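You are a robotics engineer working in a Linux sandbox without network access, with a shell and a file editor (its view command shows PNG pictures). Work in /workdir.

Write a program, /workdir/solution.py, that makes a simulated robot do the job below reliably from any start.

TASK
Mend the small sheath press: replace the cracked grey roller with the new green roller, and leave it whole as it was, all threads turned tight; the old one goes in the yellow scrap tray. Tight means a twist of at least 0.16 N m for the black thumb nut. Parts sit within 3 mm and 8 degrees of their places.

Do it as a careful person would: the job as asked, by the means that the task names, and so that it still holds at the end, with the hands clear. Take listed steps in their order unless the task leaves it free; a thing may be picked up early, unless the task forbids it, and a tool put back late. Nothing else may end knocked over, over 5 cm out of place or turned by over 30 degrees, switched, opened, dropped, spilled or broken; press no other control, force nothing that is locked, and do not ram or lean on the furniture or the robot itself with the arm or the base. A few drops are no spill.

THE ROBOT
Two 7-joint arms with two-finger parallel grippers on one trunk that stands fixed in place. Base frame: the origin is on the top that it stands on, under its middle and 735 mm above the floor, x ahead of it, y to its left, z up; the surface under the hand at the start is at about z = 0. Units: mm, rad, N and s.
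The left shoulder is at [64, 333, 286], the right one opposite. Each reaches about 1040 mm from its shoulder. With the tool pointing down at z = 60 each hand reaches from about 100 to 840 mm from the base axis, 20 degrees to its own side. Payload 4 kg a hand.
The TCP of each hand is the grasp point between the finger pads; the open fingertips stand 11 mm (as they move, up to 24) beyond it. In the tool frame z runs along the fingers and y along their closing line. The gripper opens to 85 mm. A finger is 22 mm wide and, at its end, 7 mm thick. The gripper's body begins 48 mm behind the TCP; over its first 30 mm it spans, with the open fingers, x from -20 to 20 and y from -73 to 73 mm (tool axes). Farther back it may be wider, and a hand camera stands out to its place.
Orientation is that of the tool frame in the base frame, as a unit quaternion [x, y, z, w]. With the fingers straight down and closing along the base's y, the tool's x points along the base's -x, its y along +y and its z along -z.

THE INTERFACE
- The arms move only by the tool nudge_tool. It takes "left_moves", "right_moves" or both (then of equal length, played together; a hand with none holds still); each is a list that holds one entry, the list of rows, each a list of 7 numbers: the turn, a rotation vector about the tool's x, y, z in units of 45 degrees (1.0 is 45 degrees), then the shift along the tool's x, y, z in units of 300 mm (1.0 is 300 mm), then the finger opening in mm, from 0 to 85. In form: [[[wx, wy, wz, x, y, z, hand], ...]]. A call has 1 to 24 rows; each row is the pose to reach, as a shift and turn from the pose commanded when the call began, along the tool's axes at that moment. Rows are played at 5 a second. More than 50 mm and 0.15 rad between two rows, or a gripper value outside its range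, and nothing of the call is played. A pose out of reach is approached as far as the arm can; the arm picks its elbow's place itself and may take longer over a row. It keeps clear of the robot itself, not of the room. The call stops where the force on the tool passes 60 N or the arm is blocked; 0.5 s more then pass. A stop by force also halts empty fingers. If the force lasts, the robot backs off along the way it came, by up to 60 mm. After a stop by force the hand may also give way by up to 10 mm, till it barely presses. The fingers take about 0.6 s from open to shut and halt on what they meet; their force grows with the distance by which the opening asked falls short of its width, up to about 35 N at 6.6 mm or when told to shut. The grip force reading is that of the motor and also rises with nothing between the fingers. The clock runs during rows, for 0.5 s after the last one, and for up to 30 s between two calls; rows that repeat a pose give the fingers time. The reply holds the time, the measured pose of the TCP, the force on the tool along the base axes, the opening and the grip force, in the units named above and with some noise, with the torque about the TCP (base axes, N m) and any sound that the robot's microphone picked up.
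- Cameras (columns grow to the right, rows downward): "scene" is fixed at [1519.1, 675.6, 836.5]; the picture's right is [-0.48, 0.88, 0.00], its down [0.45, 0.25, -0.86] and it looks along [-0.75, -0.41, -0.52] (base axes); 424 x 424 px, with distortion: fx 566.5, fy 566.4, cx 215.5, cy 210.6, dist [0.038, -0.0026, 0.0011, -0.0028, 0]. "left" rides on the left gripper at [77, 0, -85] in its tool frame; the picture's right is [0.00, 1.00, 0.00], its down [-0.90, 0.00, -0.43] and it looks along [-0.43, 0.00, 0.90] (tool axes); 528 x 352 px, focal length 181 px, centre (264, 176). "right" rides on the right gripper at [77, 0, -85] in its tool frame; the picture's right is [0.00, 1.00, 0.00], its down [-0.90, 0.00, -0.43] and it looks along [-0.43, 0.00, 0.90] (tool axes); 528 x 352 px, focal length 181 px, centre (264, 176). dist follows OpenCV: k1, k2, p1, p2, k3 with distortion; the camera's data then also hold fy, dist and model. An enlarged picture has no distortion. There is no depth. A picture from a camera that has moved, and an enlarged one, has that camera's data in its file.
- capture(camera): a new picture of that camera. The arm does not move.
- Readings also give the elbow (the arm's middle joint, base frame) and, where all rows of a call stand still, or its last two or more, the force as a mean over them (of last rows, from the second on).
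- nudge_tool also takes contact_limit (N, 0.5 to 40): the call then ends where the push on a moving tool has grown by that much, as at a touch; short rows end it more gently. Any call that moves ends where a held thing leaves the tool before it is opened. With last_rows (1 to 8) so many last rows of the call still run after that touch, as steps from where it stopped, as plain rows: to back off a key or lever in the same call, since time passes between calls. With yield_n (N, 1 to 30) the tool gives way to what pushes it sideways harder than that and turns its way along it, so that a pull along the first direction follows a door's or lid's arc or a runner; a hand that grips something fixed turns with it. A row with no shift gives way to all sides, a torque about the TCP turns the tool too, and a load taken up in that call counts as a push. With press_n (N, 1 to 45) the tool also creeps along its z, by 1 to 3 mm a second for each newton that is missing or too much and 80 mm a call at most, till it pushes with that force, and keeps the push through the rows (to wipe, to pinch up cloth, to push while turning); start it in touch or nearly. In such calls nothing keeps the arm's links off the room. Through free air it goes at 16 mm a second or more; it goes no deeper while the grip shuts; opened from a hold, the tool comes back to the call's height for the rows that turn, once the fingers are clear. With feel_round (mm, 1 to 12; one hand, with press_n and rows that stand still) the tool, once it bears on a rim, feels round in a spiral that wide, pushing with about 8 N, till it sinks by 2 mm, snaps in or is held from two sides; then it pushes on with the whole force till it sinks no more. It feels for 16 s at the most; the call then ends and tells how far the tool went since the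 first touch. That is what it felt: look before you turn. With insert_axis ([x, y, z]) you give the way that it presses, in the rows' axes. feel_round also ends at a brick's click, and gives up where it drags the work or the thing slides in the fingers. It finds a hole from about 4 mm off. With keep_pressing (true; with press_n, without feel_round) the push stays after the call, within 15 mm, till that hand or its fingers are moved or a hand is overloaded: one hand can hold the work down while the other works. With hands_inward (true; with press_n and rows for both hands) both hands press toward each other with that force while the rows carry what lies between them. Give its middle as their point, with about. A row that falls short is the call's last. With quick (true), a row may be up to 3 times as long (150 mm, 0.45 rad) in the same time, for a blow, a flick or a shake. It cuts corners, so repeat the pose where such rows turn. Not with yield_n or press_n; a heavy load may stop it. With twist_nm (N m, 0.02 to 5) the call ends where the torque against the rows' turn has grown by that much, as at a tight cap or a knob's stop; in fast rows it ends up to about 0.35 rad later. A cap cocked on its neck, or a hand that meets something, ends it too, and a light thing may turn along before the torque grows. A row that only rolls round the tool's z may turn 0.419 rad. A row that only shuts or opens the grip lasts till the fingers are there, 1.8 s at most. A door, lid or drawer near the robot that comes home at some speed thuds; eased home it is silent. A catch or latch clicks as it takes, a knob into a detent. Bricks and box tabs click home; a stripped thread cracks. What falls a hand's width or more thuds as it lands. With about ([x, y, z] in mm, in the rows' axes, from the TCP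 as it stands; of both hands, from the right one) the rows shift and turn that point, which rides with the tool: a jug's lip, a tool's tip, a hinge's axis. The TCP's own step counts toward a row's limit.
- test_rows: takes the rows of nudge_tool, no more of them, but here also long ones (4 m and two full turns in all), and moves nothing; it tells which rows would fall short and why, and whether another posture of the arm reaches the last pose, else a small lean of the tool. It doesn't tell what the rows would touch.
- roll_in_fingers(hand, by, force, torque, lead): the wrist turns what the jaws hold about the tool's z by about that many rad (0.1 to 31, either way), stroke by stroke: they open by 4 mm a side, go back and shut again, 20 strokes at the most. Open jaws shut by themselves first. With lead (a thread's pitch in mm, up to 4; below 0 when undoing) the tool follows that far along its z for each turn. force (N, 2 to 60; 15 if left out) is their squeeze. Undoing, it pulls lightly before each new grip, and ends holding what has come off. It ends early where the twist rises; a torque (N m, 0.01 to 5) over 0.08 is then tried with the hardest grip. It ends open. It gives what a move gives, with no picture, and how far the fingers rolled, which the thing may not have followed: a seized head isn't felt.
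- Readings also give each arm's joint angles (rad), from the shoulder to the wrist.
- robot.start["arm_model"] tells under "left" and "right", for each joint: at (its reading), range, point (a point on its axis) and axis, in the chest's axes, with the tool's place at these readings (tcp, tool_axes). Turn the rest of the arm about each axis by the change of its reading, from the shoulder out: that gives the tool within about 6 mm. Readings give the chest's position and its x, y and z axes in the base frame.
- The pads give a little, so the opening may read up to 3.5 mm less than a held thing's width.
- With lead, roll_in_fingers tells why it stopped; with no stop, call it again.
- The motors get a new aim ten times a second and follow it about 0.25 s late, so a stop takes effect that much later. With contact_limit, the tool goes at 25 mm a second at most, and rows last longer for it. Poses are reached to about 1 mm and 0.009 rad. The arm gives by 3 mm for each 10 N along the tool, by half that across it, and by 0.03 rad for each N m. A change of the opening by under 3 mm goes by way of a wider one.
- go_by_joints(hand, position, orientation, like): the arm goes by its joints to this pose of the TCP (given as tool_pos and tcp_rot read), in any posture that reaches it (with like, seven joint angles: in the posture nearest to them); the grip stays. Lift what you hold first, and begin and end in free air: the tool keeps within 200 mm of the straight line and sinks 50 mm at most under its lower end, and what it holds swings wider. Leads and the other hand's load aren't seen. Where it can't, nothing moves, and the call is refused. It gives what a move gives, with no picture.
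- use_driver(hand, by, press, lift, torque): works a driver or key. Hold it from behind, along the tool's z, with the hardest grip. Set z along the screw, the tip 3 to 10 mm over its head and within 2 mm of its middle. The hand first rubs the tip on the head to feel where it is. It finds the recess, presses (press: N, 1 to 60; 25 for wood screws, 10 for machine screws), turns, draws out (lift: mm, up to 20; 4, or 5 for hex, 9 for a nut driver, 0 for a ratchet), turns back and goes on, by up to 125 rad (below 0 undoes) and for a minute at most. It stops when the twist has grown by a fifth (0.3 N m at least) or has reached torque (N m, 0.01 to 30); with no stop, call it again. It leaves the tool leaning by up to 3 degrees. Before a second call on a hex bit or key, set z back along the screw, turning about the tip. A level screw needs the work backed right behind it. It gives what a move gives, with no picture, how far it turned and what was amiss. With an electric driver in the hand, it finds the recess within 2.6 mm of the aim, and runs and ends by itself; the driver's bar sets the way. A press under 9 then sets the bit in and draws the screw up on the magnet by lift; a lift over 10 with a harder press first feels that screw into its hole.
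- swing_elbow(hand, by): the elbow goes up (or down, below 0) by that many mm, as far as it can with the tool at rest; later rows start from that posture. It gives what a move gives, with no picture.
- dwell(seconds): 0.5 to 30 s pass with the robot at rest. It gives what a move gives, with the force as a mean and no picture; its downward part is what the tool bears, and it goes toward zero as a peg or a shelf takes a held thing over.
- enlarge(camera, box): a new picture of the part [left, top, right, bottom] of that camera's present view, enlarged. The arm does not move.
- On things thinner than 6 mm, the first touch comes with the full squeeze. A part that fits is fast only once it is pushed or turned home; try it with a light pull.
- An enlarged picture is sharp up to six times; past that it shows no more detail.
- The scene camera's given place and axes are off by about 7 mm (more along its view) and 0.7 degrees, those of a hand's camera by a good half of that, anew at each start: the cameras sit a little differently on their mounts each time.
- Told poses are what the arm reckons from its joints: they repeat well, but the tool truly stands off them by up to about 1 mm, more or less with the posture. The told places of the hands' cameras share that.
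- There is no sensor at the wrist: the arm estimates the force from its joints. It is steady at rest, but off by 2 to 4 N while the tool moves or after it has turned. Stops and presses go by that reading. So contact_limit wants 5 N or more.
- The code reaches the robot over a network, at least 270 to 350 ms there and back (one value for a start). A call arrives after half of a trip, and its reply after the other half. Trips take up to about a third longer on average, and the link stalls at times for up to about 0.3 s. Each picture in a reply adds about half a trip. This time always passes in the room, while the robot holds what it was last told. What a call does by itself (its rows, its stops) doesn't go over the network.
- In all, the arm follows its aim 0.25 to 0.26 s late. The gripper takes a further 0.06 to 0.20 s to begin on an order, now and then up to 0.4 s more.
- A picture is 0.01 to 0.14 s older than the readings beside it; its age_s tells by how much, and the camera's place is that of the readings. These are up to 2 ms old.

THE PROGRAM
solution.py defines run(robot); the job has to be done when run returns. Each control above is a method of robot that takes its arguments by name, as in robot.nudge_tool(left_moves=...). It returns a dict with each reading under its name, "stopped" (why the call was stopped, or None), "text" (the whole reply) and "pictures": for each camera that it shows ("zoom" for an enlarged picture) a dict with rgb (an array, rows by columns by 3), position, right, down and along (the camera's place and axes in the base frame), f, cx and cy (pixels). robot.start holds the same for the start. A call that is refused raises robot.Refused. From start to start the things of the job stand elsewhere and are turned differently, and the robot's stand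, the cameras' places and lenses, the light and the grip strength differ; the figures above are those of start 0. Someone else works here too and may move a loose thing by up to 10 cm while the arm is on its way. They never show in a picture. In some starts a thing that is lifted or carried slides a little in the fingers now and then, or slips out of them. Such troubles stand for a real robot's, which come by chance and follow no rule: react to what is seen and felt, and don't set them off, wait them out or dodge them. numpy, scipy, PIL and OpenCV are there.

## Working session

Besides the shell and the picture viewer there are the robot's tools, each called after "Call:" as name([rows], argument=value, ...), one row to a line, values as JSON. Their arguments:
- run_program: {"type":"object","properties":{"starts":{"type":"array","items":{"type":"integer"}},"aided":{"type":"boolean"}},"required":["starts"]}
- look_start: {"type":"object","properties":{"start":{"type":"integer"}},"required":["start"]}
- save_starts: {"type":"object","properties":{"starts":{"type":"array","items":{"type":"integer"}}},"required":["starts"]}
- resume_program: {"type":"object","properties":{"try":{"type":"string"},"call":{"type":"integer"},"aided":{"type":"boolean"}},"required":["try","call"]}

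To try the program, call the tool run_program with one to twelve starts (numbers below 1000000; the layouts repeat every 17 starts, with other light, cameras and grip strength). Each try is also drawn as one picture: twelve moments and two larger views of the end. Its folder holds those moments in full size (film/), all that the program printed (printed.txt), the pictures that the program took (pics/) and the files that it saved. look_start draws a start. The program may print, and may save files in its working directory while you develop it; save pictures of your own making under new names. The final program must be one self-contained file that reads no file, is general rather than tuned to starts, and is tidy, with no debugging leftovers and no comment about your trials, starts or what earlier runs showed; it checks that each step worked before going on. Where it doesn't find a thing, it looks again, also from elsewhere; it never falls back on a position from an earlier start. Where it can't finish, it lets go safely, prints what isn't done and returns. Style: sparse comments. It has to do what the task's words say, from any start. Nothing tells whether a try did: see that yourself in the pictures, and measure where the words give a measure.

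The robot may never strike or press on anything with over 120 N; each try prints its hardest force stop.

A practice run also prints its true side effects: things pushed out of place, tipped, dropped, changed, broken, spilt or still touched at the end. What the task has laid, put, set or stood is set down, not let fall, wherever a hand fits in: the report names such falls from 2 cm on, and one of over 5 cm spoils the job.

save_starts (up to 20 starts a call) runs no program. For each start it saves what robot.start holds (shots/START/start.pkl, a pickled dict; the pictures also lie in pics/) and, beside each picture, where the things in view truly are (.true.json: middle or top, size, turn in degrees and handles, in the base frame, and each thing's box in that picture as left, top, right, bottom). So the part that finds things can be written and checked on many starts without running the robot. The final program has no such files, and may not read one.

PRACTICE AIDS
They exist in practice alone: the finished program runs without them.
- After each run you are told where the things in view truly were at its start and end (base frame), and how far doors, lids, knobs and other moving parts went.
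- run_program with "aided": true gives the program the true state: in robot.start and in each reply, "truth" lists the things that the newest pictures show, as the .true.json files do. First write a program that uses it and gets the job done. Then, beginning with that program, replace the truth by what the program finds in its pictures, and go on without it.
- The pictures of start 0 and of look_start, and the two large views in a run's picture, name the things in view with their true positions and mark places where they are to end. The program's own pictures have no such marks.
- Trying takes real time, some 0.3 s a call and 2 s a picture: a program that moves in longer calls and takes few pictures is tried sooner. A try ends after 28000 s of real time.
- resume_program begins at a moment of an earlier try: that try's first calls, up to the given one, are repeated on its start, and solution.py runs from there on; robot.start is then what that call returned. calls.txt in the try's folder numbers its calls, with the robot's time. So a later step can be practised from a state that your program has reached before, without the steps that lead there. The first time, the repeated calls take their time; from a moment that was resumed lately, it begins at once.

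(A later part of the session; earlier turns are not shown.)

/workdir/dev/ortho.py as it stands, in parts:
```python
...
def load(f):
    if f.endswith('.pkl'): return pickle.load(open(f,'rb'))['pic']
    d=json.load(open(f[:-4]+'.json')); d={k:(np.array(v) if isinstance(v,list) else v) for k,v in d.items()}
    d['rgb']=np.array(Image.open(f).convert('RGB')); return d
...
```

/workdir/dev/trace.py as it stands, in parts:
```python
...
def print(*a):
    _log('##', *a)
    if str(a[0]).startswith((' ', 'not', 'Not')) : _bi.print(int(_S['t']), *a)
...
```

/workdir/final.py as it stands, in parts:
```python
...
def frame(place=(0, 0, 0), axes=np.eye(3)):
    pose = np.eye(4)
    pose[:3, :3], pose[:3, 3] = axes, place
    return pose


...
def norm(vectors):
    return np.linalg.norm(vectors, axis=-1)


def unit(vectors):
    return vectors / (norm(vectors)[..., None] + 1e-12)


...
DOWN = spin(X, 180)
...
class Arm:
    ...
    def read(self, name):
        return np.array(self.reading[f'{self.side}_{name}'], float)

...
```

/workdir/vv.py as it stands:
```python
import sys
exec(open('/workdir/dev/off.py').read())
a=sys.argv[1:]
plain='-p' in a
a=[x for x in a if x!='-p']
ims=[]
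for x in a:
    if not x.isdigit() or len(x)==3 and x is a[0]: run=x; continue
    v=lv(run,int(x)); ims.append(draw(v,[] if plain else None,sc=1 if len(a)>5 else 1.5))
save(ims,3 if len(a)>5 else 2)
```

```bash
cd /workdir && W=170 ./lg 015_start14 686 860 | head -120; ls runs/015_start14 | head -100 | tr '\n' ' '
```

```text
 687.0 169 nudge 6 {'cl': 15} [555.9 178.1 147.2 -0.1 -14.3 -0.2] F [-0.2, -2.4, 0.2] w 52.3 
 688.1 170 nudge 1 [553.1 178.8 181.4 -0.2 -14.4 0.] F [-0.4, -1.8, 0.4] w 51.9 
 688.1 track 171 green roller 0.78 [580.3 177.8 107.7 0.1 -0.7 -0.1] true [581.0, 178.0, 108.0] 0.0 tilt 25 err [-0.7 -0.2 -0.3]
 688.1 ## fitting the near block
 688.1 plan [0. 0. 0.] [0. 0. 38.2 0. 0. -0.] 48 0.0
 691.7 172 nudge 8 [390.2 328.4 110.2 0.5 0. -0.1] F [1.4, -1.4, 1.3] w 48.8 
 691.7 track 173 near block 0.93 [391.4 328.3 11. 0.7 0.5 -0.2] true [392.0, 328.0, 33.0] -179.0 tilt 0 err [-0.4 0.3 -0.8]
 693.6 174 nudge 1 [391.4 328.2 84.6 0.5 -0.1 -0.] F [0.9, -1.4, 0.3] w 48.8 
 696.2 175 nudge 9 {'cl': 10} [391.2 328.2 49.7 0.5 -0.1 -0.1] F [-0.2, -0.9, -0.1] w 48.8 
 698.2 176 nudge 1 [391.3 328.2 50. 0.5 -0.2 -0.] F [-0.1, -1.5, 1.6] w 32.0 
 700.7 177 nudge 8 {'cl': 12} [392. 328.5 85. 0.5 -0.2 -0.] F [-0.7, 1.1, -2.8] w 32.0 
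 700.7 hold 178 near block 0.93 [-0.8 0. -39.1 0.1 -0.5 0.1] true [392.0, 329.0, 68.0] -179.0 tilt 0 err [-0.8 -0.5 -1.1]
 705.7 179 nudge 16 [503.7 178.2 185. 0.1 0.3 -0.1] F [0.3, -0.1, -2.2] w 32.0 
 705.7 hold 180 near block 0.9 [-1.2 0.1 -39.7 0.2 -0.6 0.2] true [504.0, 178.0, 167.0] -180.0 tilt 1 err [-1.8 0.5 -1.4]
 705.7 seat 181 [-0.6 -0.1 0.] tool [503. 178.7 156.1 -0.3 0.6 -0.2]
 708.4 182 nudge 2 [503. 178.4 175.3 -0. 0.5 -0.1] F [-0.4, 1.8, -2.8] w 32.0 
 710.7 183 nudge 7 {'cl': 8} [502.8 178.2 162.9 0.1 0.5 0.] F [-1.3, -1.0, 0.9] w 32.0 CONTACT
 712.2 184 nudge 3 {'cl': 8} [502.5 178.3 162.9 0.1 0.5 -0.1] F [-0.5, 0.6, 0.6] w 32.0 CONTACT
 715.2 185 nudge 10 {'cl': 14} [502.7 178.5 161.1 -0.2 0.8 -0.2] F [-3.8, -0.6, -1.1] w 32.0 
 716.7 186 nudge 3 {'cl': 8} [502.4 178.5 155.8 -0.2 0.6 -0.2] F [-2.0, -0.2, 5.8] w 32.0 
 718.4 187 nudge 1 [502.6 178.4 154.6 -0.2 0.7 -0.2] F [1.6, 0.0, 0.2] w 44.5 
 720.3 188 nudge 5 {'cl': 15} [503. 178.7 179.6 -0.2 0.7 -0.2] F [-0.5, 0.1, -1.6] w 44.5 
 721.4 189 nudge 1 [503. 178.6 214.6 -0.2 0.6 -0.2] F [-1.1, 0.1, -2.1] w 44.5 
 721.4 track 190 near block 0.87 [501.8 178.5 116.1 -0.4 0.8 -1.2] true [503.0, 179.0, 138.0] -180.0 tilt 1 err [-0.9 -0.1 -0.7]
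 721.4 ## fitting the far block
 721.4 plan [0. 0. 0.] [0. 0. 38.2 0. 0. -0.] 48 0.0
 724.7 191 nudge 8 [431.4 328.1 109.6 0.2 0.3 0.] F [-2.0, 0.4, -0.4] w 48.4 
 724.7 track 192 far block 0.93 [431.2 328.3 11.3 0.1 -0.6 -0.] true [432.0, 328.0, 33.0] -180.0 tilt 0 err [-1. 0.4 -0.5]
 726.6 193 nudge 1 [430.8 327.9 84.6 0.2 0.2 0.] F [-2.2, -0.8, 1.0] w 48.4 
 729.3 194 nudge 9 {'cl': 10} [431.2 328.3 48.9 0.2 0.2 0.] F [0.2, 0.6, -0.4] w 48.4 
 730.8 195 nudge 1 [431.4 328.3 49.4 0.2 0.1 0.] F [0.2, 0.1, 0.0] w 32.0 
 733.3 196 nudge 8 {'cl': 12} [431.7 328. 85.4 0.2 0.1 0.] F [-0.5, 0.4, -2.0] w 32.0 
 733.3 hold 197 far block 0.93 [-0.9 0. -38.5 0. 0.1 0.1] true [432.0, 328.0, 69.0] -180.0 tilt 0 err [-1. 0.2 -1.3]
 737.5 198 nudge 13 [659.2 178.7 182.6 0.2 0.2 0.1] F [0.4, 0.1, -1.1] w 32.0 
 737.5 hold 199 far block 0.92 [-0.8 0. -38.8 -0.1 -1. -0.2] true [659.0, 179.0, 167.0] -180.0 tilt 0 err [-0.9 -0.2 -1.2]
 737.5 seat 200 [0.1 -0. -0.] tool [659.6 178.5 155.1 0.1 1. 0.2]
 740.1 201 nudge 2 [660.5 178.7 174.3 0.2 1. 0.2] F [-0.3, -0.1, -0.1] w 32.0 
 742.5 202 nudge 7 {'cl': 8} [660. 178.6 162.2 0.2 1. 0.3] F [1.1, -0.5, 1.3] w 32.0 CONTACT
 744.3 203 nudge 4 {'cl': 8} [660.3 178.6 162.2 0.2 1. 0.3] F [0.1, 0.2, 0.2] w 32.0 CONTACT
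 747.2 204 nudge 10 {'cl': 14} [660.4 178.6 162.2 0.2 1. 0.2] F [-2.5, 1.1, 3.3] w 32.0 
 750.1 205 nudge 10 {'cl': 14} [660.9 178.3 162.6 0.1 1. 0.2] F [-0.9, 0.0, 4.3] w 32.0 
 753.0 206 nudge 10 {'cl': 14} [660.7 178.4 162.6 0.1 1. 0.2] F [-1.3, 0.2, 3.9] w 32.0 
 755.8 207 nudge 10 {'cl': 14} [661.4 178.6 162.6 0.2 1.1 0.2] F [-0.7, -0.6, 3.3] w 32.0 
 758.7 208 nudge 10 {'cl': 14} [659.4 178.9 160. 0.2 1.8 0.3] F [-5.8, 0.5, 1.9] w 32.0 
 760.3 209 nudge 3 {'cl': 8} [659.2 179. 157.7 0.2 1.1 0.2] F [-2.5, -0.6, -0.3] w 32.0 CONTACT
 761.9 210 nudge 2 {'cl': 8} [659.3 178.3 157.5 0.1 1.4 0.3] F [-2.2, 0.7, -0.7] w 32.0 CONTACT
 764.7 211 nudge 10 {'cl': 14} [659.6 179.2 156.8 0.1 1.1 0.3] F [-1.3, -0.2, 1.6] w 32.0 
 767.6 212 nudge 10 {'cl': 14} [659.9 178.9 156.5 0.1 1.4 0.3] F [-2.9, -0.8, 1.4] w 32.0 
 768.9 213 nudge 1 {'cl': 8} [659.9 178.9 156.3 0.1 1.4 0.3] F [-1.1, -0.6, 4.3] w 32.0 CONTACT
 770.4 214 nudge 1 [660.7 178.8 156. 0.1 1. 0.2] F [-0.5, -1.9, 0.5] w 44.5 
 772.2 215 nudge 5 {'cl': 15} [660.8 178.3 181.3 0.1 0.9 0.2] F [-0.8, 1.1, -1.2] w 44.5 
 773.3 216 nudge 1 [661.1 179. 215.8 0.1 0.9 0.2] F [0.1, 1.5, -1.4] w 44.5 
 773.3 track 217 far block 0.88 [655.8 178.2 117.6 0.2 11.6 -0.] true [661.0, 178.0, 140.0] -180.0 tilt 12 err [-1. 0.2 -1.6]
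 773.3 plan [0. 0. 0.] [-3.1 0. 37.9 0. -10. -0.] 48 0.0
 775.2 218 nudge 1 [661.6 178. 215.3 0.1 1.5 0.] F [0.8, 2.6, -1.2] w 48.4 
 775.2 track 219 far block 0.9 [655.9 177.9 117.4 0.2 11.5 0.9] true [661.0, 178.0, 140.0] -180.0 tilt 12 err [-0.9 -0.4 -1.8]
 777.2 220 nudge 1 [661.7 176.9 191.4 0.1 1.5 0.8] F [-0.5, 2.4, -1.2] w 48.4 
 779.9 221 nudge 9 {'cl': 10} [660.8 177.2 155.5 0.1 1.5 0.8] F [0.2, -0.6, 0.3] w 48.4 
 781.3 222 nudge 1 [660.8 177.5 155.9 0.1 1.6 0.8] F [0.7, -0.1, -1.7] w 32.0 
 783.4 223 nudge 6 {'cl': 12} [660.8 177. 182.3 0.1 1.5 0.8] F [-0.1, -0.3, -0.9] w 32.0 
 783.4 hold 224 far block 0.92 [-4.5 0. -37.4 -0. 10.9 0.] true [661.0, 177.0, 166.0] -180.0 tilt 12 err [-1. 0.5 -0.6]
 783.4 spot [-150. 150. -0.] 0.0
 787.8 225 nudge 14 [421.2 328.9 108.3 -0.1 -10.9 -0.1] F [-1.2, -1.4, -1.9] w 32.0 
 787.8 spot [-150. 150. -0.] 0.0
 789.7 227 nudge 2 [428.2 328.7 69.6 -0.1 -10.9 -0.1] F [-2.0, -0.7, -1.5] w 32.0 
 789.7 hold 228 far block 0.93 [-4.3 0. -37.5 -0. 9.5 0.] true [431.0, 329.0, 54.0] 180.0 tilt 1 err [-0.7 0.1 -0.9]
 791.5 229 nudge 1 [428.6 327.9 57.6 -0.1 -9.5 -0.2] F [-0.6, 0.2, -1.1] w 32.0 
 793.1 230 nudge 4 {'cl': 8} [428.5 327.9 48.3 -0.1 -9.4 -0.2] F [-0.1, 0.1, -0.6] w 32.0 
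 794.4 231 nudge 1 [428.7 328. 48.3 -0.1 -9.4 -0.2] F [-0.1, -0.2, 0.5] w 44.5 
 796.2 232 nudge 5 {'cl': 15} [423.9 328.2 72.9 -0.1 -9.4 -0.2] F [-0.7, -0.5, -1.5] w 44.5 
 797.3 233 nudge 1 [422.6 328.3 107.5 -0.1 -9.5 -0.2] F [0.1, 0.9, -0.6] w 44.5 
 797.3 track 234 far block 0.75 [425.6 327.8 10.4 -0.8 11.9 -0.9] true [432.0, 328.0, 33.0] 180.0 tilt 0 err [-2.1 0. -1.8]
 797.3 plan [0. 0. 0.] [-3.1 0. 37.9 0. -10. -0.] 48 0.0
 799.2 235 nudge 2 [431.7 328.6 109.4 -0.5 1.9 -0.8] F [0.5, -0.6, -0.7] w 48.4 
 799.2 track 236 far block 0.93 [431. 328.2 10.8 -0.1 -0.4 -0.1] true [432.0, 328.0, 33.0] 180.0 tilt 0 err [-1.1 0.2 -1.]
 801.2 237 nudge 2 [422.6 328. 84.4 -0. -10. 0.1] F [-0.7, -1.1, -1.1] w 48.4 
 803.9 238 nudge 9 {'cl': 10} [428.3 328.7 49.2 -0. -9.9 0.2] F [-1.1, -0.3, 0.6] w 48.4 
 805.4 239 nudge 1 [428.2 328.7 49.5 -0. -10. 0.2] F [-1.1, 0.2, 1.0] w 32.0 
 807.9 240 nudge 8 {'cl': 12} [427.8 327.8 84.6 -0.1 -9.9 0.2] F [1.6, 0.2, -1.9] w 32.0 
 807.9 hold 241 far block 0.94 [-4.4 -0.1 -38.5 -0.2 10.1 -0.2] true [431.0, 328.0, 68.0] 180.0 tilt 0 err [-0.2 0. -1.]
 812.3 242 nudge 13 [655.4 178. 184.5 -0. -10. 0.2] F [1.0, 0.5, -1.1] w 32.0 
 812.3 hold 243 far block 0.91 [-4.3 -0.1 -38.6 -0.2 9. -0.2] true [659.0, 178.0, 168.0] 180.0 tilt 0 err [-1.2 0.4 -0.8]
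 812.3 seat 244 [-0.3 0.1 0.] tool [655.9 178.6 155.2 0.1 -9. 0.2]
 814.8 245 nudge 2 [656.3 178.7 174.2 -0. -9.1 -0.] F [2.5, -1.0, -1.9] w 32.0 
 817.2 246 nudge 7 {'cl': 8} [656.7 177.9 162.5 -0. -9.1 -0.] F [-2.4, -0.8, 1.1] w 32.0 CONTACT
 819.0 247 nudge 4 {'cl': 8} [656.5 178.3 162.5 -0. -9.1 -0.] F [1.0, 0.9, 0.6] w 32.0 CONTACT
 821.9 248 nudge 10 {'cl': 14} [656.3 178.4 162.5 -0. -9.1 0.1] F [0.3, -1.2, 3.6] w 32.0 
 824.8 249 nudge 10 {'cl': 14} [656.7 178.6 162.4 -0. -9.1 0.1] F [-1.4, 0.5, 2.5] w 32.0 
 827.7 250 nudge 10 {'cl': 14} [657. 178.5 162.4 -0. -9.1 0.1] F [-1.1, 0.4, 3.7] w 32.0 
 830.5 251 nudge 10 {'cl': 14} [656. 179.1 160.5 0.1 -8.6 0.1] F [-5.7, -1.5, 0.1] w 32.0 
 832.3 252 nudge 3 {'cl': 8} [656.1 179.1 157.6 -0. -9.1 -0.] F [2.3, -0.2, -1.2] w 32.0 CONTACT
 833.7 253 nudge 2 {'cl': 8} [656.1 179.1 157.2 -0. -8.9 0.1] F [-1.6, -0.5, -0.7] w 32.0 CONTACT
 836.0 254 nudge 10 {'cl': 14} [655.6 178.7 157.3 -0. -8.9 -0.] F [-1.8, 0.6, 0.3] w 32.0 CONTACT
 837.4 255 nudge 10 {'cl': 14} [655.8 178.6 157. -0. -8.9 -0.] F [2.4, 1.3, 1.9] w 32.0 CONTACT
 838.7 256 nudge 10 {'cl': 14} [655.9 178.7 156.9 -0. -9.1 -0.] F [2.3, 0.7, 0.6] w 32.0 CONTACT
 841.7 257 nudge 10 {'cl': 14} [656.3 179.3 156.7 -0. -8.9 -0.] F [-2.5, -0.1, 3.8] w 32.0 
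 844.5 258 nudge 10 {'cl': 14} [656.7 179. 156.7 -0. -8.8 0.1] F [0.0, -0.1, 3.5] w 32.0 
 847.4 259 nudge 10 {'cl': 14} [656.7 179. 156.5 -0. -8.8 0.1] F [-2.7, 0.6, 2.9] w 32.0 
 850.3 260 nudge 10 {'cl': 14} [656.8 178.9 156.5 0. -8.8 -0.] F [-3.0, 0.1, 1.2] w 32.0 
 850.3 ## the far block does not go in
 852.3 261 nudge 6 {'cl': 12} [658.2 179.1 181.6 -0. -9.1 -0.] F [-0.7, -0.7, -1.3] w 32.0 
 852.3 spot [-150. 150. -0.] 0.0
 856.1 262 nudge 14 [422.3 329.1 108.7 -0. -9.1 -0.] F [-2.0, 0.4, 0.6] w 32.0 
 856.1 spot [-150. 150. -0.] 0.0
 858.1 264 nudge 2 [428.1 328.6 69.8 -0. -9.1 -0.] F [-1.6, 0.2, 0.1] w 32.0 
 858.1 hold 265 far block 0.94 [-6.2 -0.1 -37.5 -0.2 15. -0.2] true [431.0, 329.0, 54.0] 180.0 tilt 7 err [-1. 0.1 -1.6]
 860.0 266 nudge 1 [426.4 328.8 56.4 0. -15.1 -0.] F [-0.8, -0.8, -0.1] w 32.0 
calls.txt film film.png log.txt pics printed.txt solution.py v0005.pkl v0006.pkl v0009.pkl v0010.pkl v0011.pkl v0012.pkl v0014.pkl v0017.pkl v0019.pkl v0021.pkl v0023.pkl v0025.pkl v0026.pkl v0028.pkl v0029.pkl v0031.pkl v0042.pkl v0045.pkl v0047.pkl v0053.pkl v0055.pkl v0064.pkl v0067.pkl v0069.pkl v0075.pkl v0077.pkl v0082.pkl v0083.pkl v0085.pkl v0087.pkl v0088.pkl v0094.pkl v0096.pkl v0101.pkl v0103.pkl v0105.pkl v0111.pkl v0113.pkl v0118.pkl v0120.pkl v0122.pkl v0128.pkl v0130.pkl v0131.pkl v0133.pkl v0138.pkl v0139.pkl v0141.pkl v0143.pkl v0144.pkl v0150.pkl v0152.pkl v0154.pkl v0159.pkl v0160.pkl v0162.pkl v0163.pkl v0164.pkl v0171.pkl v0173.pkl v0178.pkl v0180.pkl v0181.pkl v0190.pkl v0192.pkl v0197.pkl v0199.pkl v0200.pkl v0217.pkl v0219.pkl v0224.pkl v0226.pkl v0228.pkl v0234.pkl v0236.pkl v0241.pkl v0243.pkl v0244.pkl v0263.pkl v0265.pkl v0271.pkl v0273.pkl v0278.pkl v0280.pkl v0282.pkl v0288.pkl v0290.pkl v0295.pkl v0297.pkl v0298.pkl v0308.pkl v0310.pkl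 v0315.pkl 
```

```bash
cd /workdir && python3 vv.py 015_start14 171 190 199 200 217 219 && echo ok
```

```text
ok
```

View /workdir/pics/m.png

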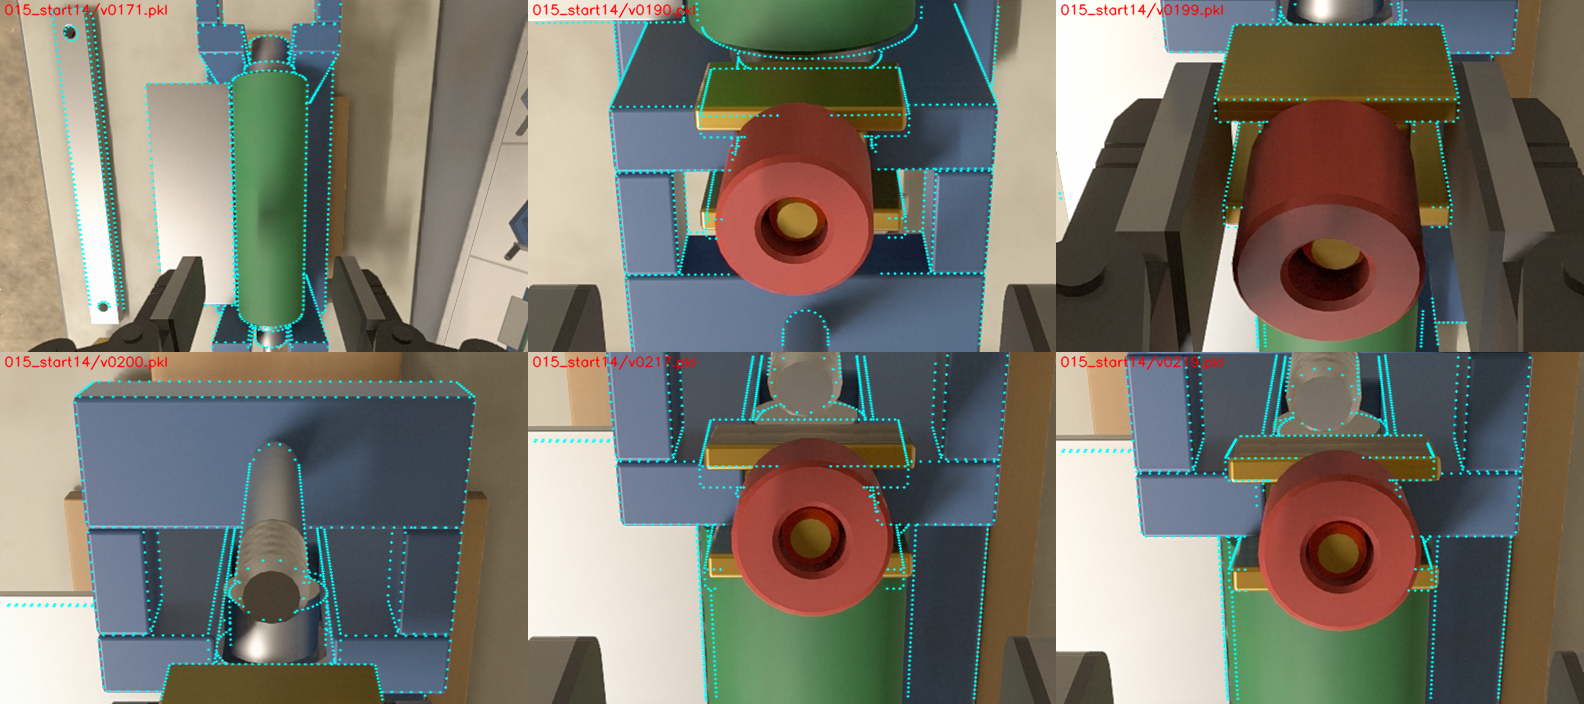

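```bash
cd /workdir && python3 - <<'E'
import json,glob,pickle,re
import numpy as np
for f in sorted(glob.glob('shots/*/pics/*scene*.true.json'))[:17]:
    d=json.load(open(f))
    d=d if isinstance(d,list) else d.get('things',d)
    for t in d:
        if 'leaflet' in t['name']: print(f.split('/')[1],{k:v for k,v in t.items() if k not in('box','name')})
exec(open('dev/off.py').read())
s=pickle.load(open(sorted(glob.glob('shots/*/start.pkl'))[0],'rb'))
class R: start=s
a=Arm(R,'left',s); print(a.links,a.shoulder, np.array(s['arm_model']['left']['range']).round(2).tolist())
rows=[]
for f in glob.glob('runs/015*/log.txt'):
    for l in open(f):
        m=re.search(r'nudge.*?\[([^\]]*)\] F .* q \[([^\]]*)\]',l)
        if m:
            e=np.array(m[1].split(),float); q=np.array(m[2].split(),float)
            P=frame(e[:3],Rotation.from_euler('ZYX',e[3:],degrees=True).as_matrix())@DOWN
            upper,fore,tool=a.links
            st=P[:3,3]-tool*P[:3,2]-a.shoulder; L=norm(st); out=unit(st)
            sl=np.arccos(np.clip((fore**2+L**2-upper**2)/(2*fore*L),-1,1))
            dn=unit(out*out[2]-Z)
            b=np.arccos((out*np.cos(sl)+dn*np.sin(sl))@P[:3,2])
            rows.append((L,b,q[2],q[1]))
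r=np.array(rows)
for lo in np.arange(0,2.2,0.2):
    k=(r[:,1]>=lo)&(r[:,1]<lo+.2)
    if k.any(): print(round(lo,1),k.sum(),np.percentile(r[k,2]-r[k,1],[1,50,99]),np.percentile(r[k,3],[1,50,99]), np.percentile(r[k,0],[1,99]))
E
```

```text
0 {'centre': [619.0, -134.0, 133.0], 'size': [420.0, 193.0, 265.0], 'yaw': 163.0, 'tilt': 0, 'foot_top_z': [0.0, 265.0]}
11 {'centre': [703.0, -102.0, 133.0], 'size': [420.0, 193.0, 265.0], 'yaw': -172.0, 'tilt': 0, 'foot_top_z': [0.0, 265.0]}
12 {'centre': [663.0, -133.0, 133.0], 'size': [420.0, 193.0, 265.0], 'yaw': -168.0, 'tilt': 0, 'foot_top_z': [0.0, 265.0]}
13 {'centre': [603.0, -153.0, 133.0], 'size': [420.0, 193.0, 265.0], 'yaw': -165.0, 'tilt': 0, 'foot_top_z': [0.0, 265.0]}
14 {'centre': [607.0, -112.0, 133.0], 'size': [420.0, 193.0, 265.0], 'yaw': 171.0, 'tilt': 0, 'foot_top_z': [0.0, 265.0]}
15 {'centre': [699.0, -129.0, 133.0], 'size': [420.0, 193.0, 265.0], 'yaw': 168.0, 'tilt': 0, 'foot_top_z': [0.0, 265.0]}
16 {'centre': [671.0, -117.0, 133.0], 'size': [420.0, 193.0, 265.0], 'yaw': 170.0, 'tilt': 0, 'foot_top_z': [0.0, 265.0]}
2 {'centre': [741.0, -106.0, 133.0], 'size': [420.0, 193.0, 265.0], 'yaw': 173.0, 'tilt': 0, 'foot_top_z': [0.0, 265.0]}
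4 {'centre': [696.0, -119.0, 133.0], 'size': [420.0, 193.0, 265.0], 'yaw': 173.0, 'tilt': 0, 'foot_top_z': [0.0, 265.0]}
6 {'centre': [636.0, -114.0, 133.0], 'size': [420.0, 193.0, 265.0], 'yaw': 170.0, 'tilt': 0, 'foot_top_z': [0.0, 265.0]}
8 {'centre': [701.0, -100.0, 133.0], 'size': [420.0, 193.0, 265.0], 'yaw': 176.0, 'tilt': 0, 'foot_top_z': [0.0, 265.0]}
(np.float64(420.80496670072705), np.float64(314.49138302980583), np.float64(309.5004038769578)) [ 64.1 333.5 285.9] [[-3.05, 3.05], [-2.2, 2.2], [-3.05, 3.05], [0.03, 2.53], [-3.05, 3.05], [-2.04, 2.04], [-3.05, 3.05]]
0.0 96 [-0.25  0.05  0.25] [-0.2  0.   2.6] [238.96 495.81]
0.2 153 [-0.04  0.02  0.19] [-0.3   0.    1.57] [251.51 457.3 ]
0.4 145 [-0.04  0.01  0.16] [-0.4   0.    1.67] [267.32 470.87]
0.6 44 [-0.04  0.01  0.07] [-0.27  0.    0.9 ] [303.06 719.62]
0.8 208 [-0.04  0.01  0.09] [-0.2  -0.    1.19] [338.44 727.57]
1.0 273 [-0.04  0.03  0.42] [-0.6 -0.1  1.6] [484.93 726.38]
1.2 151 [-0.04  0.    0.06] [-0.1  0.   0.6] [515.62 719.72]
1.4 80 [-0.04  0.05  0.14] [-0.1   0.15  0.98] [601.4  728.56]
1.6 22 [0.01 0.07 0.29] [0.   0.75 1.7 ] [526.38 727.51]
```

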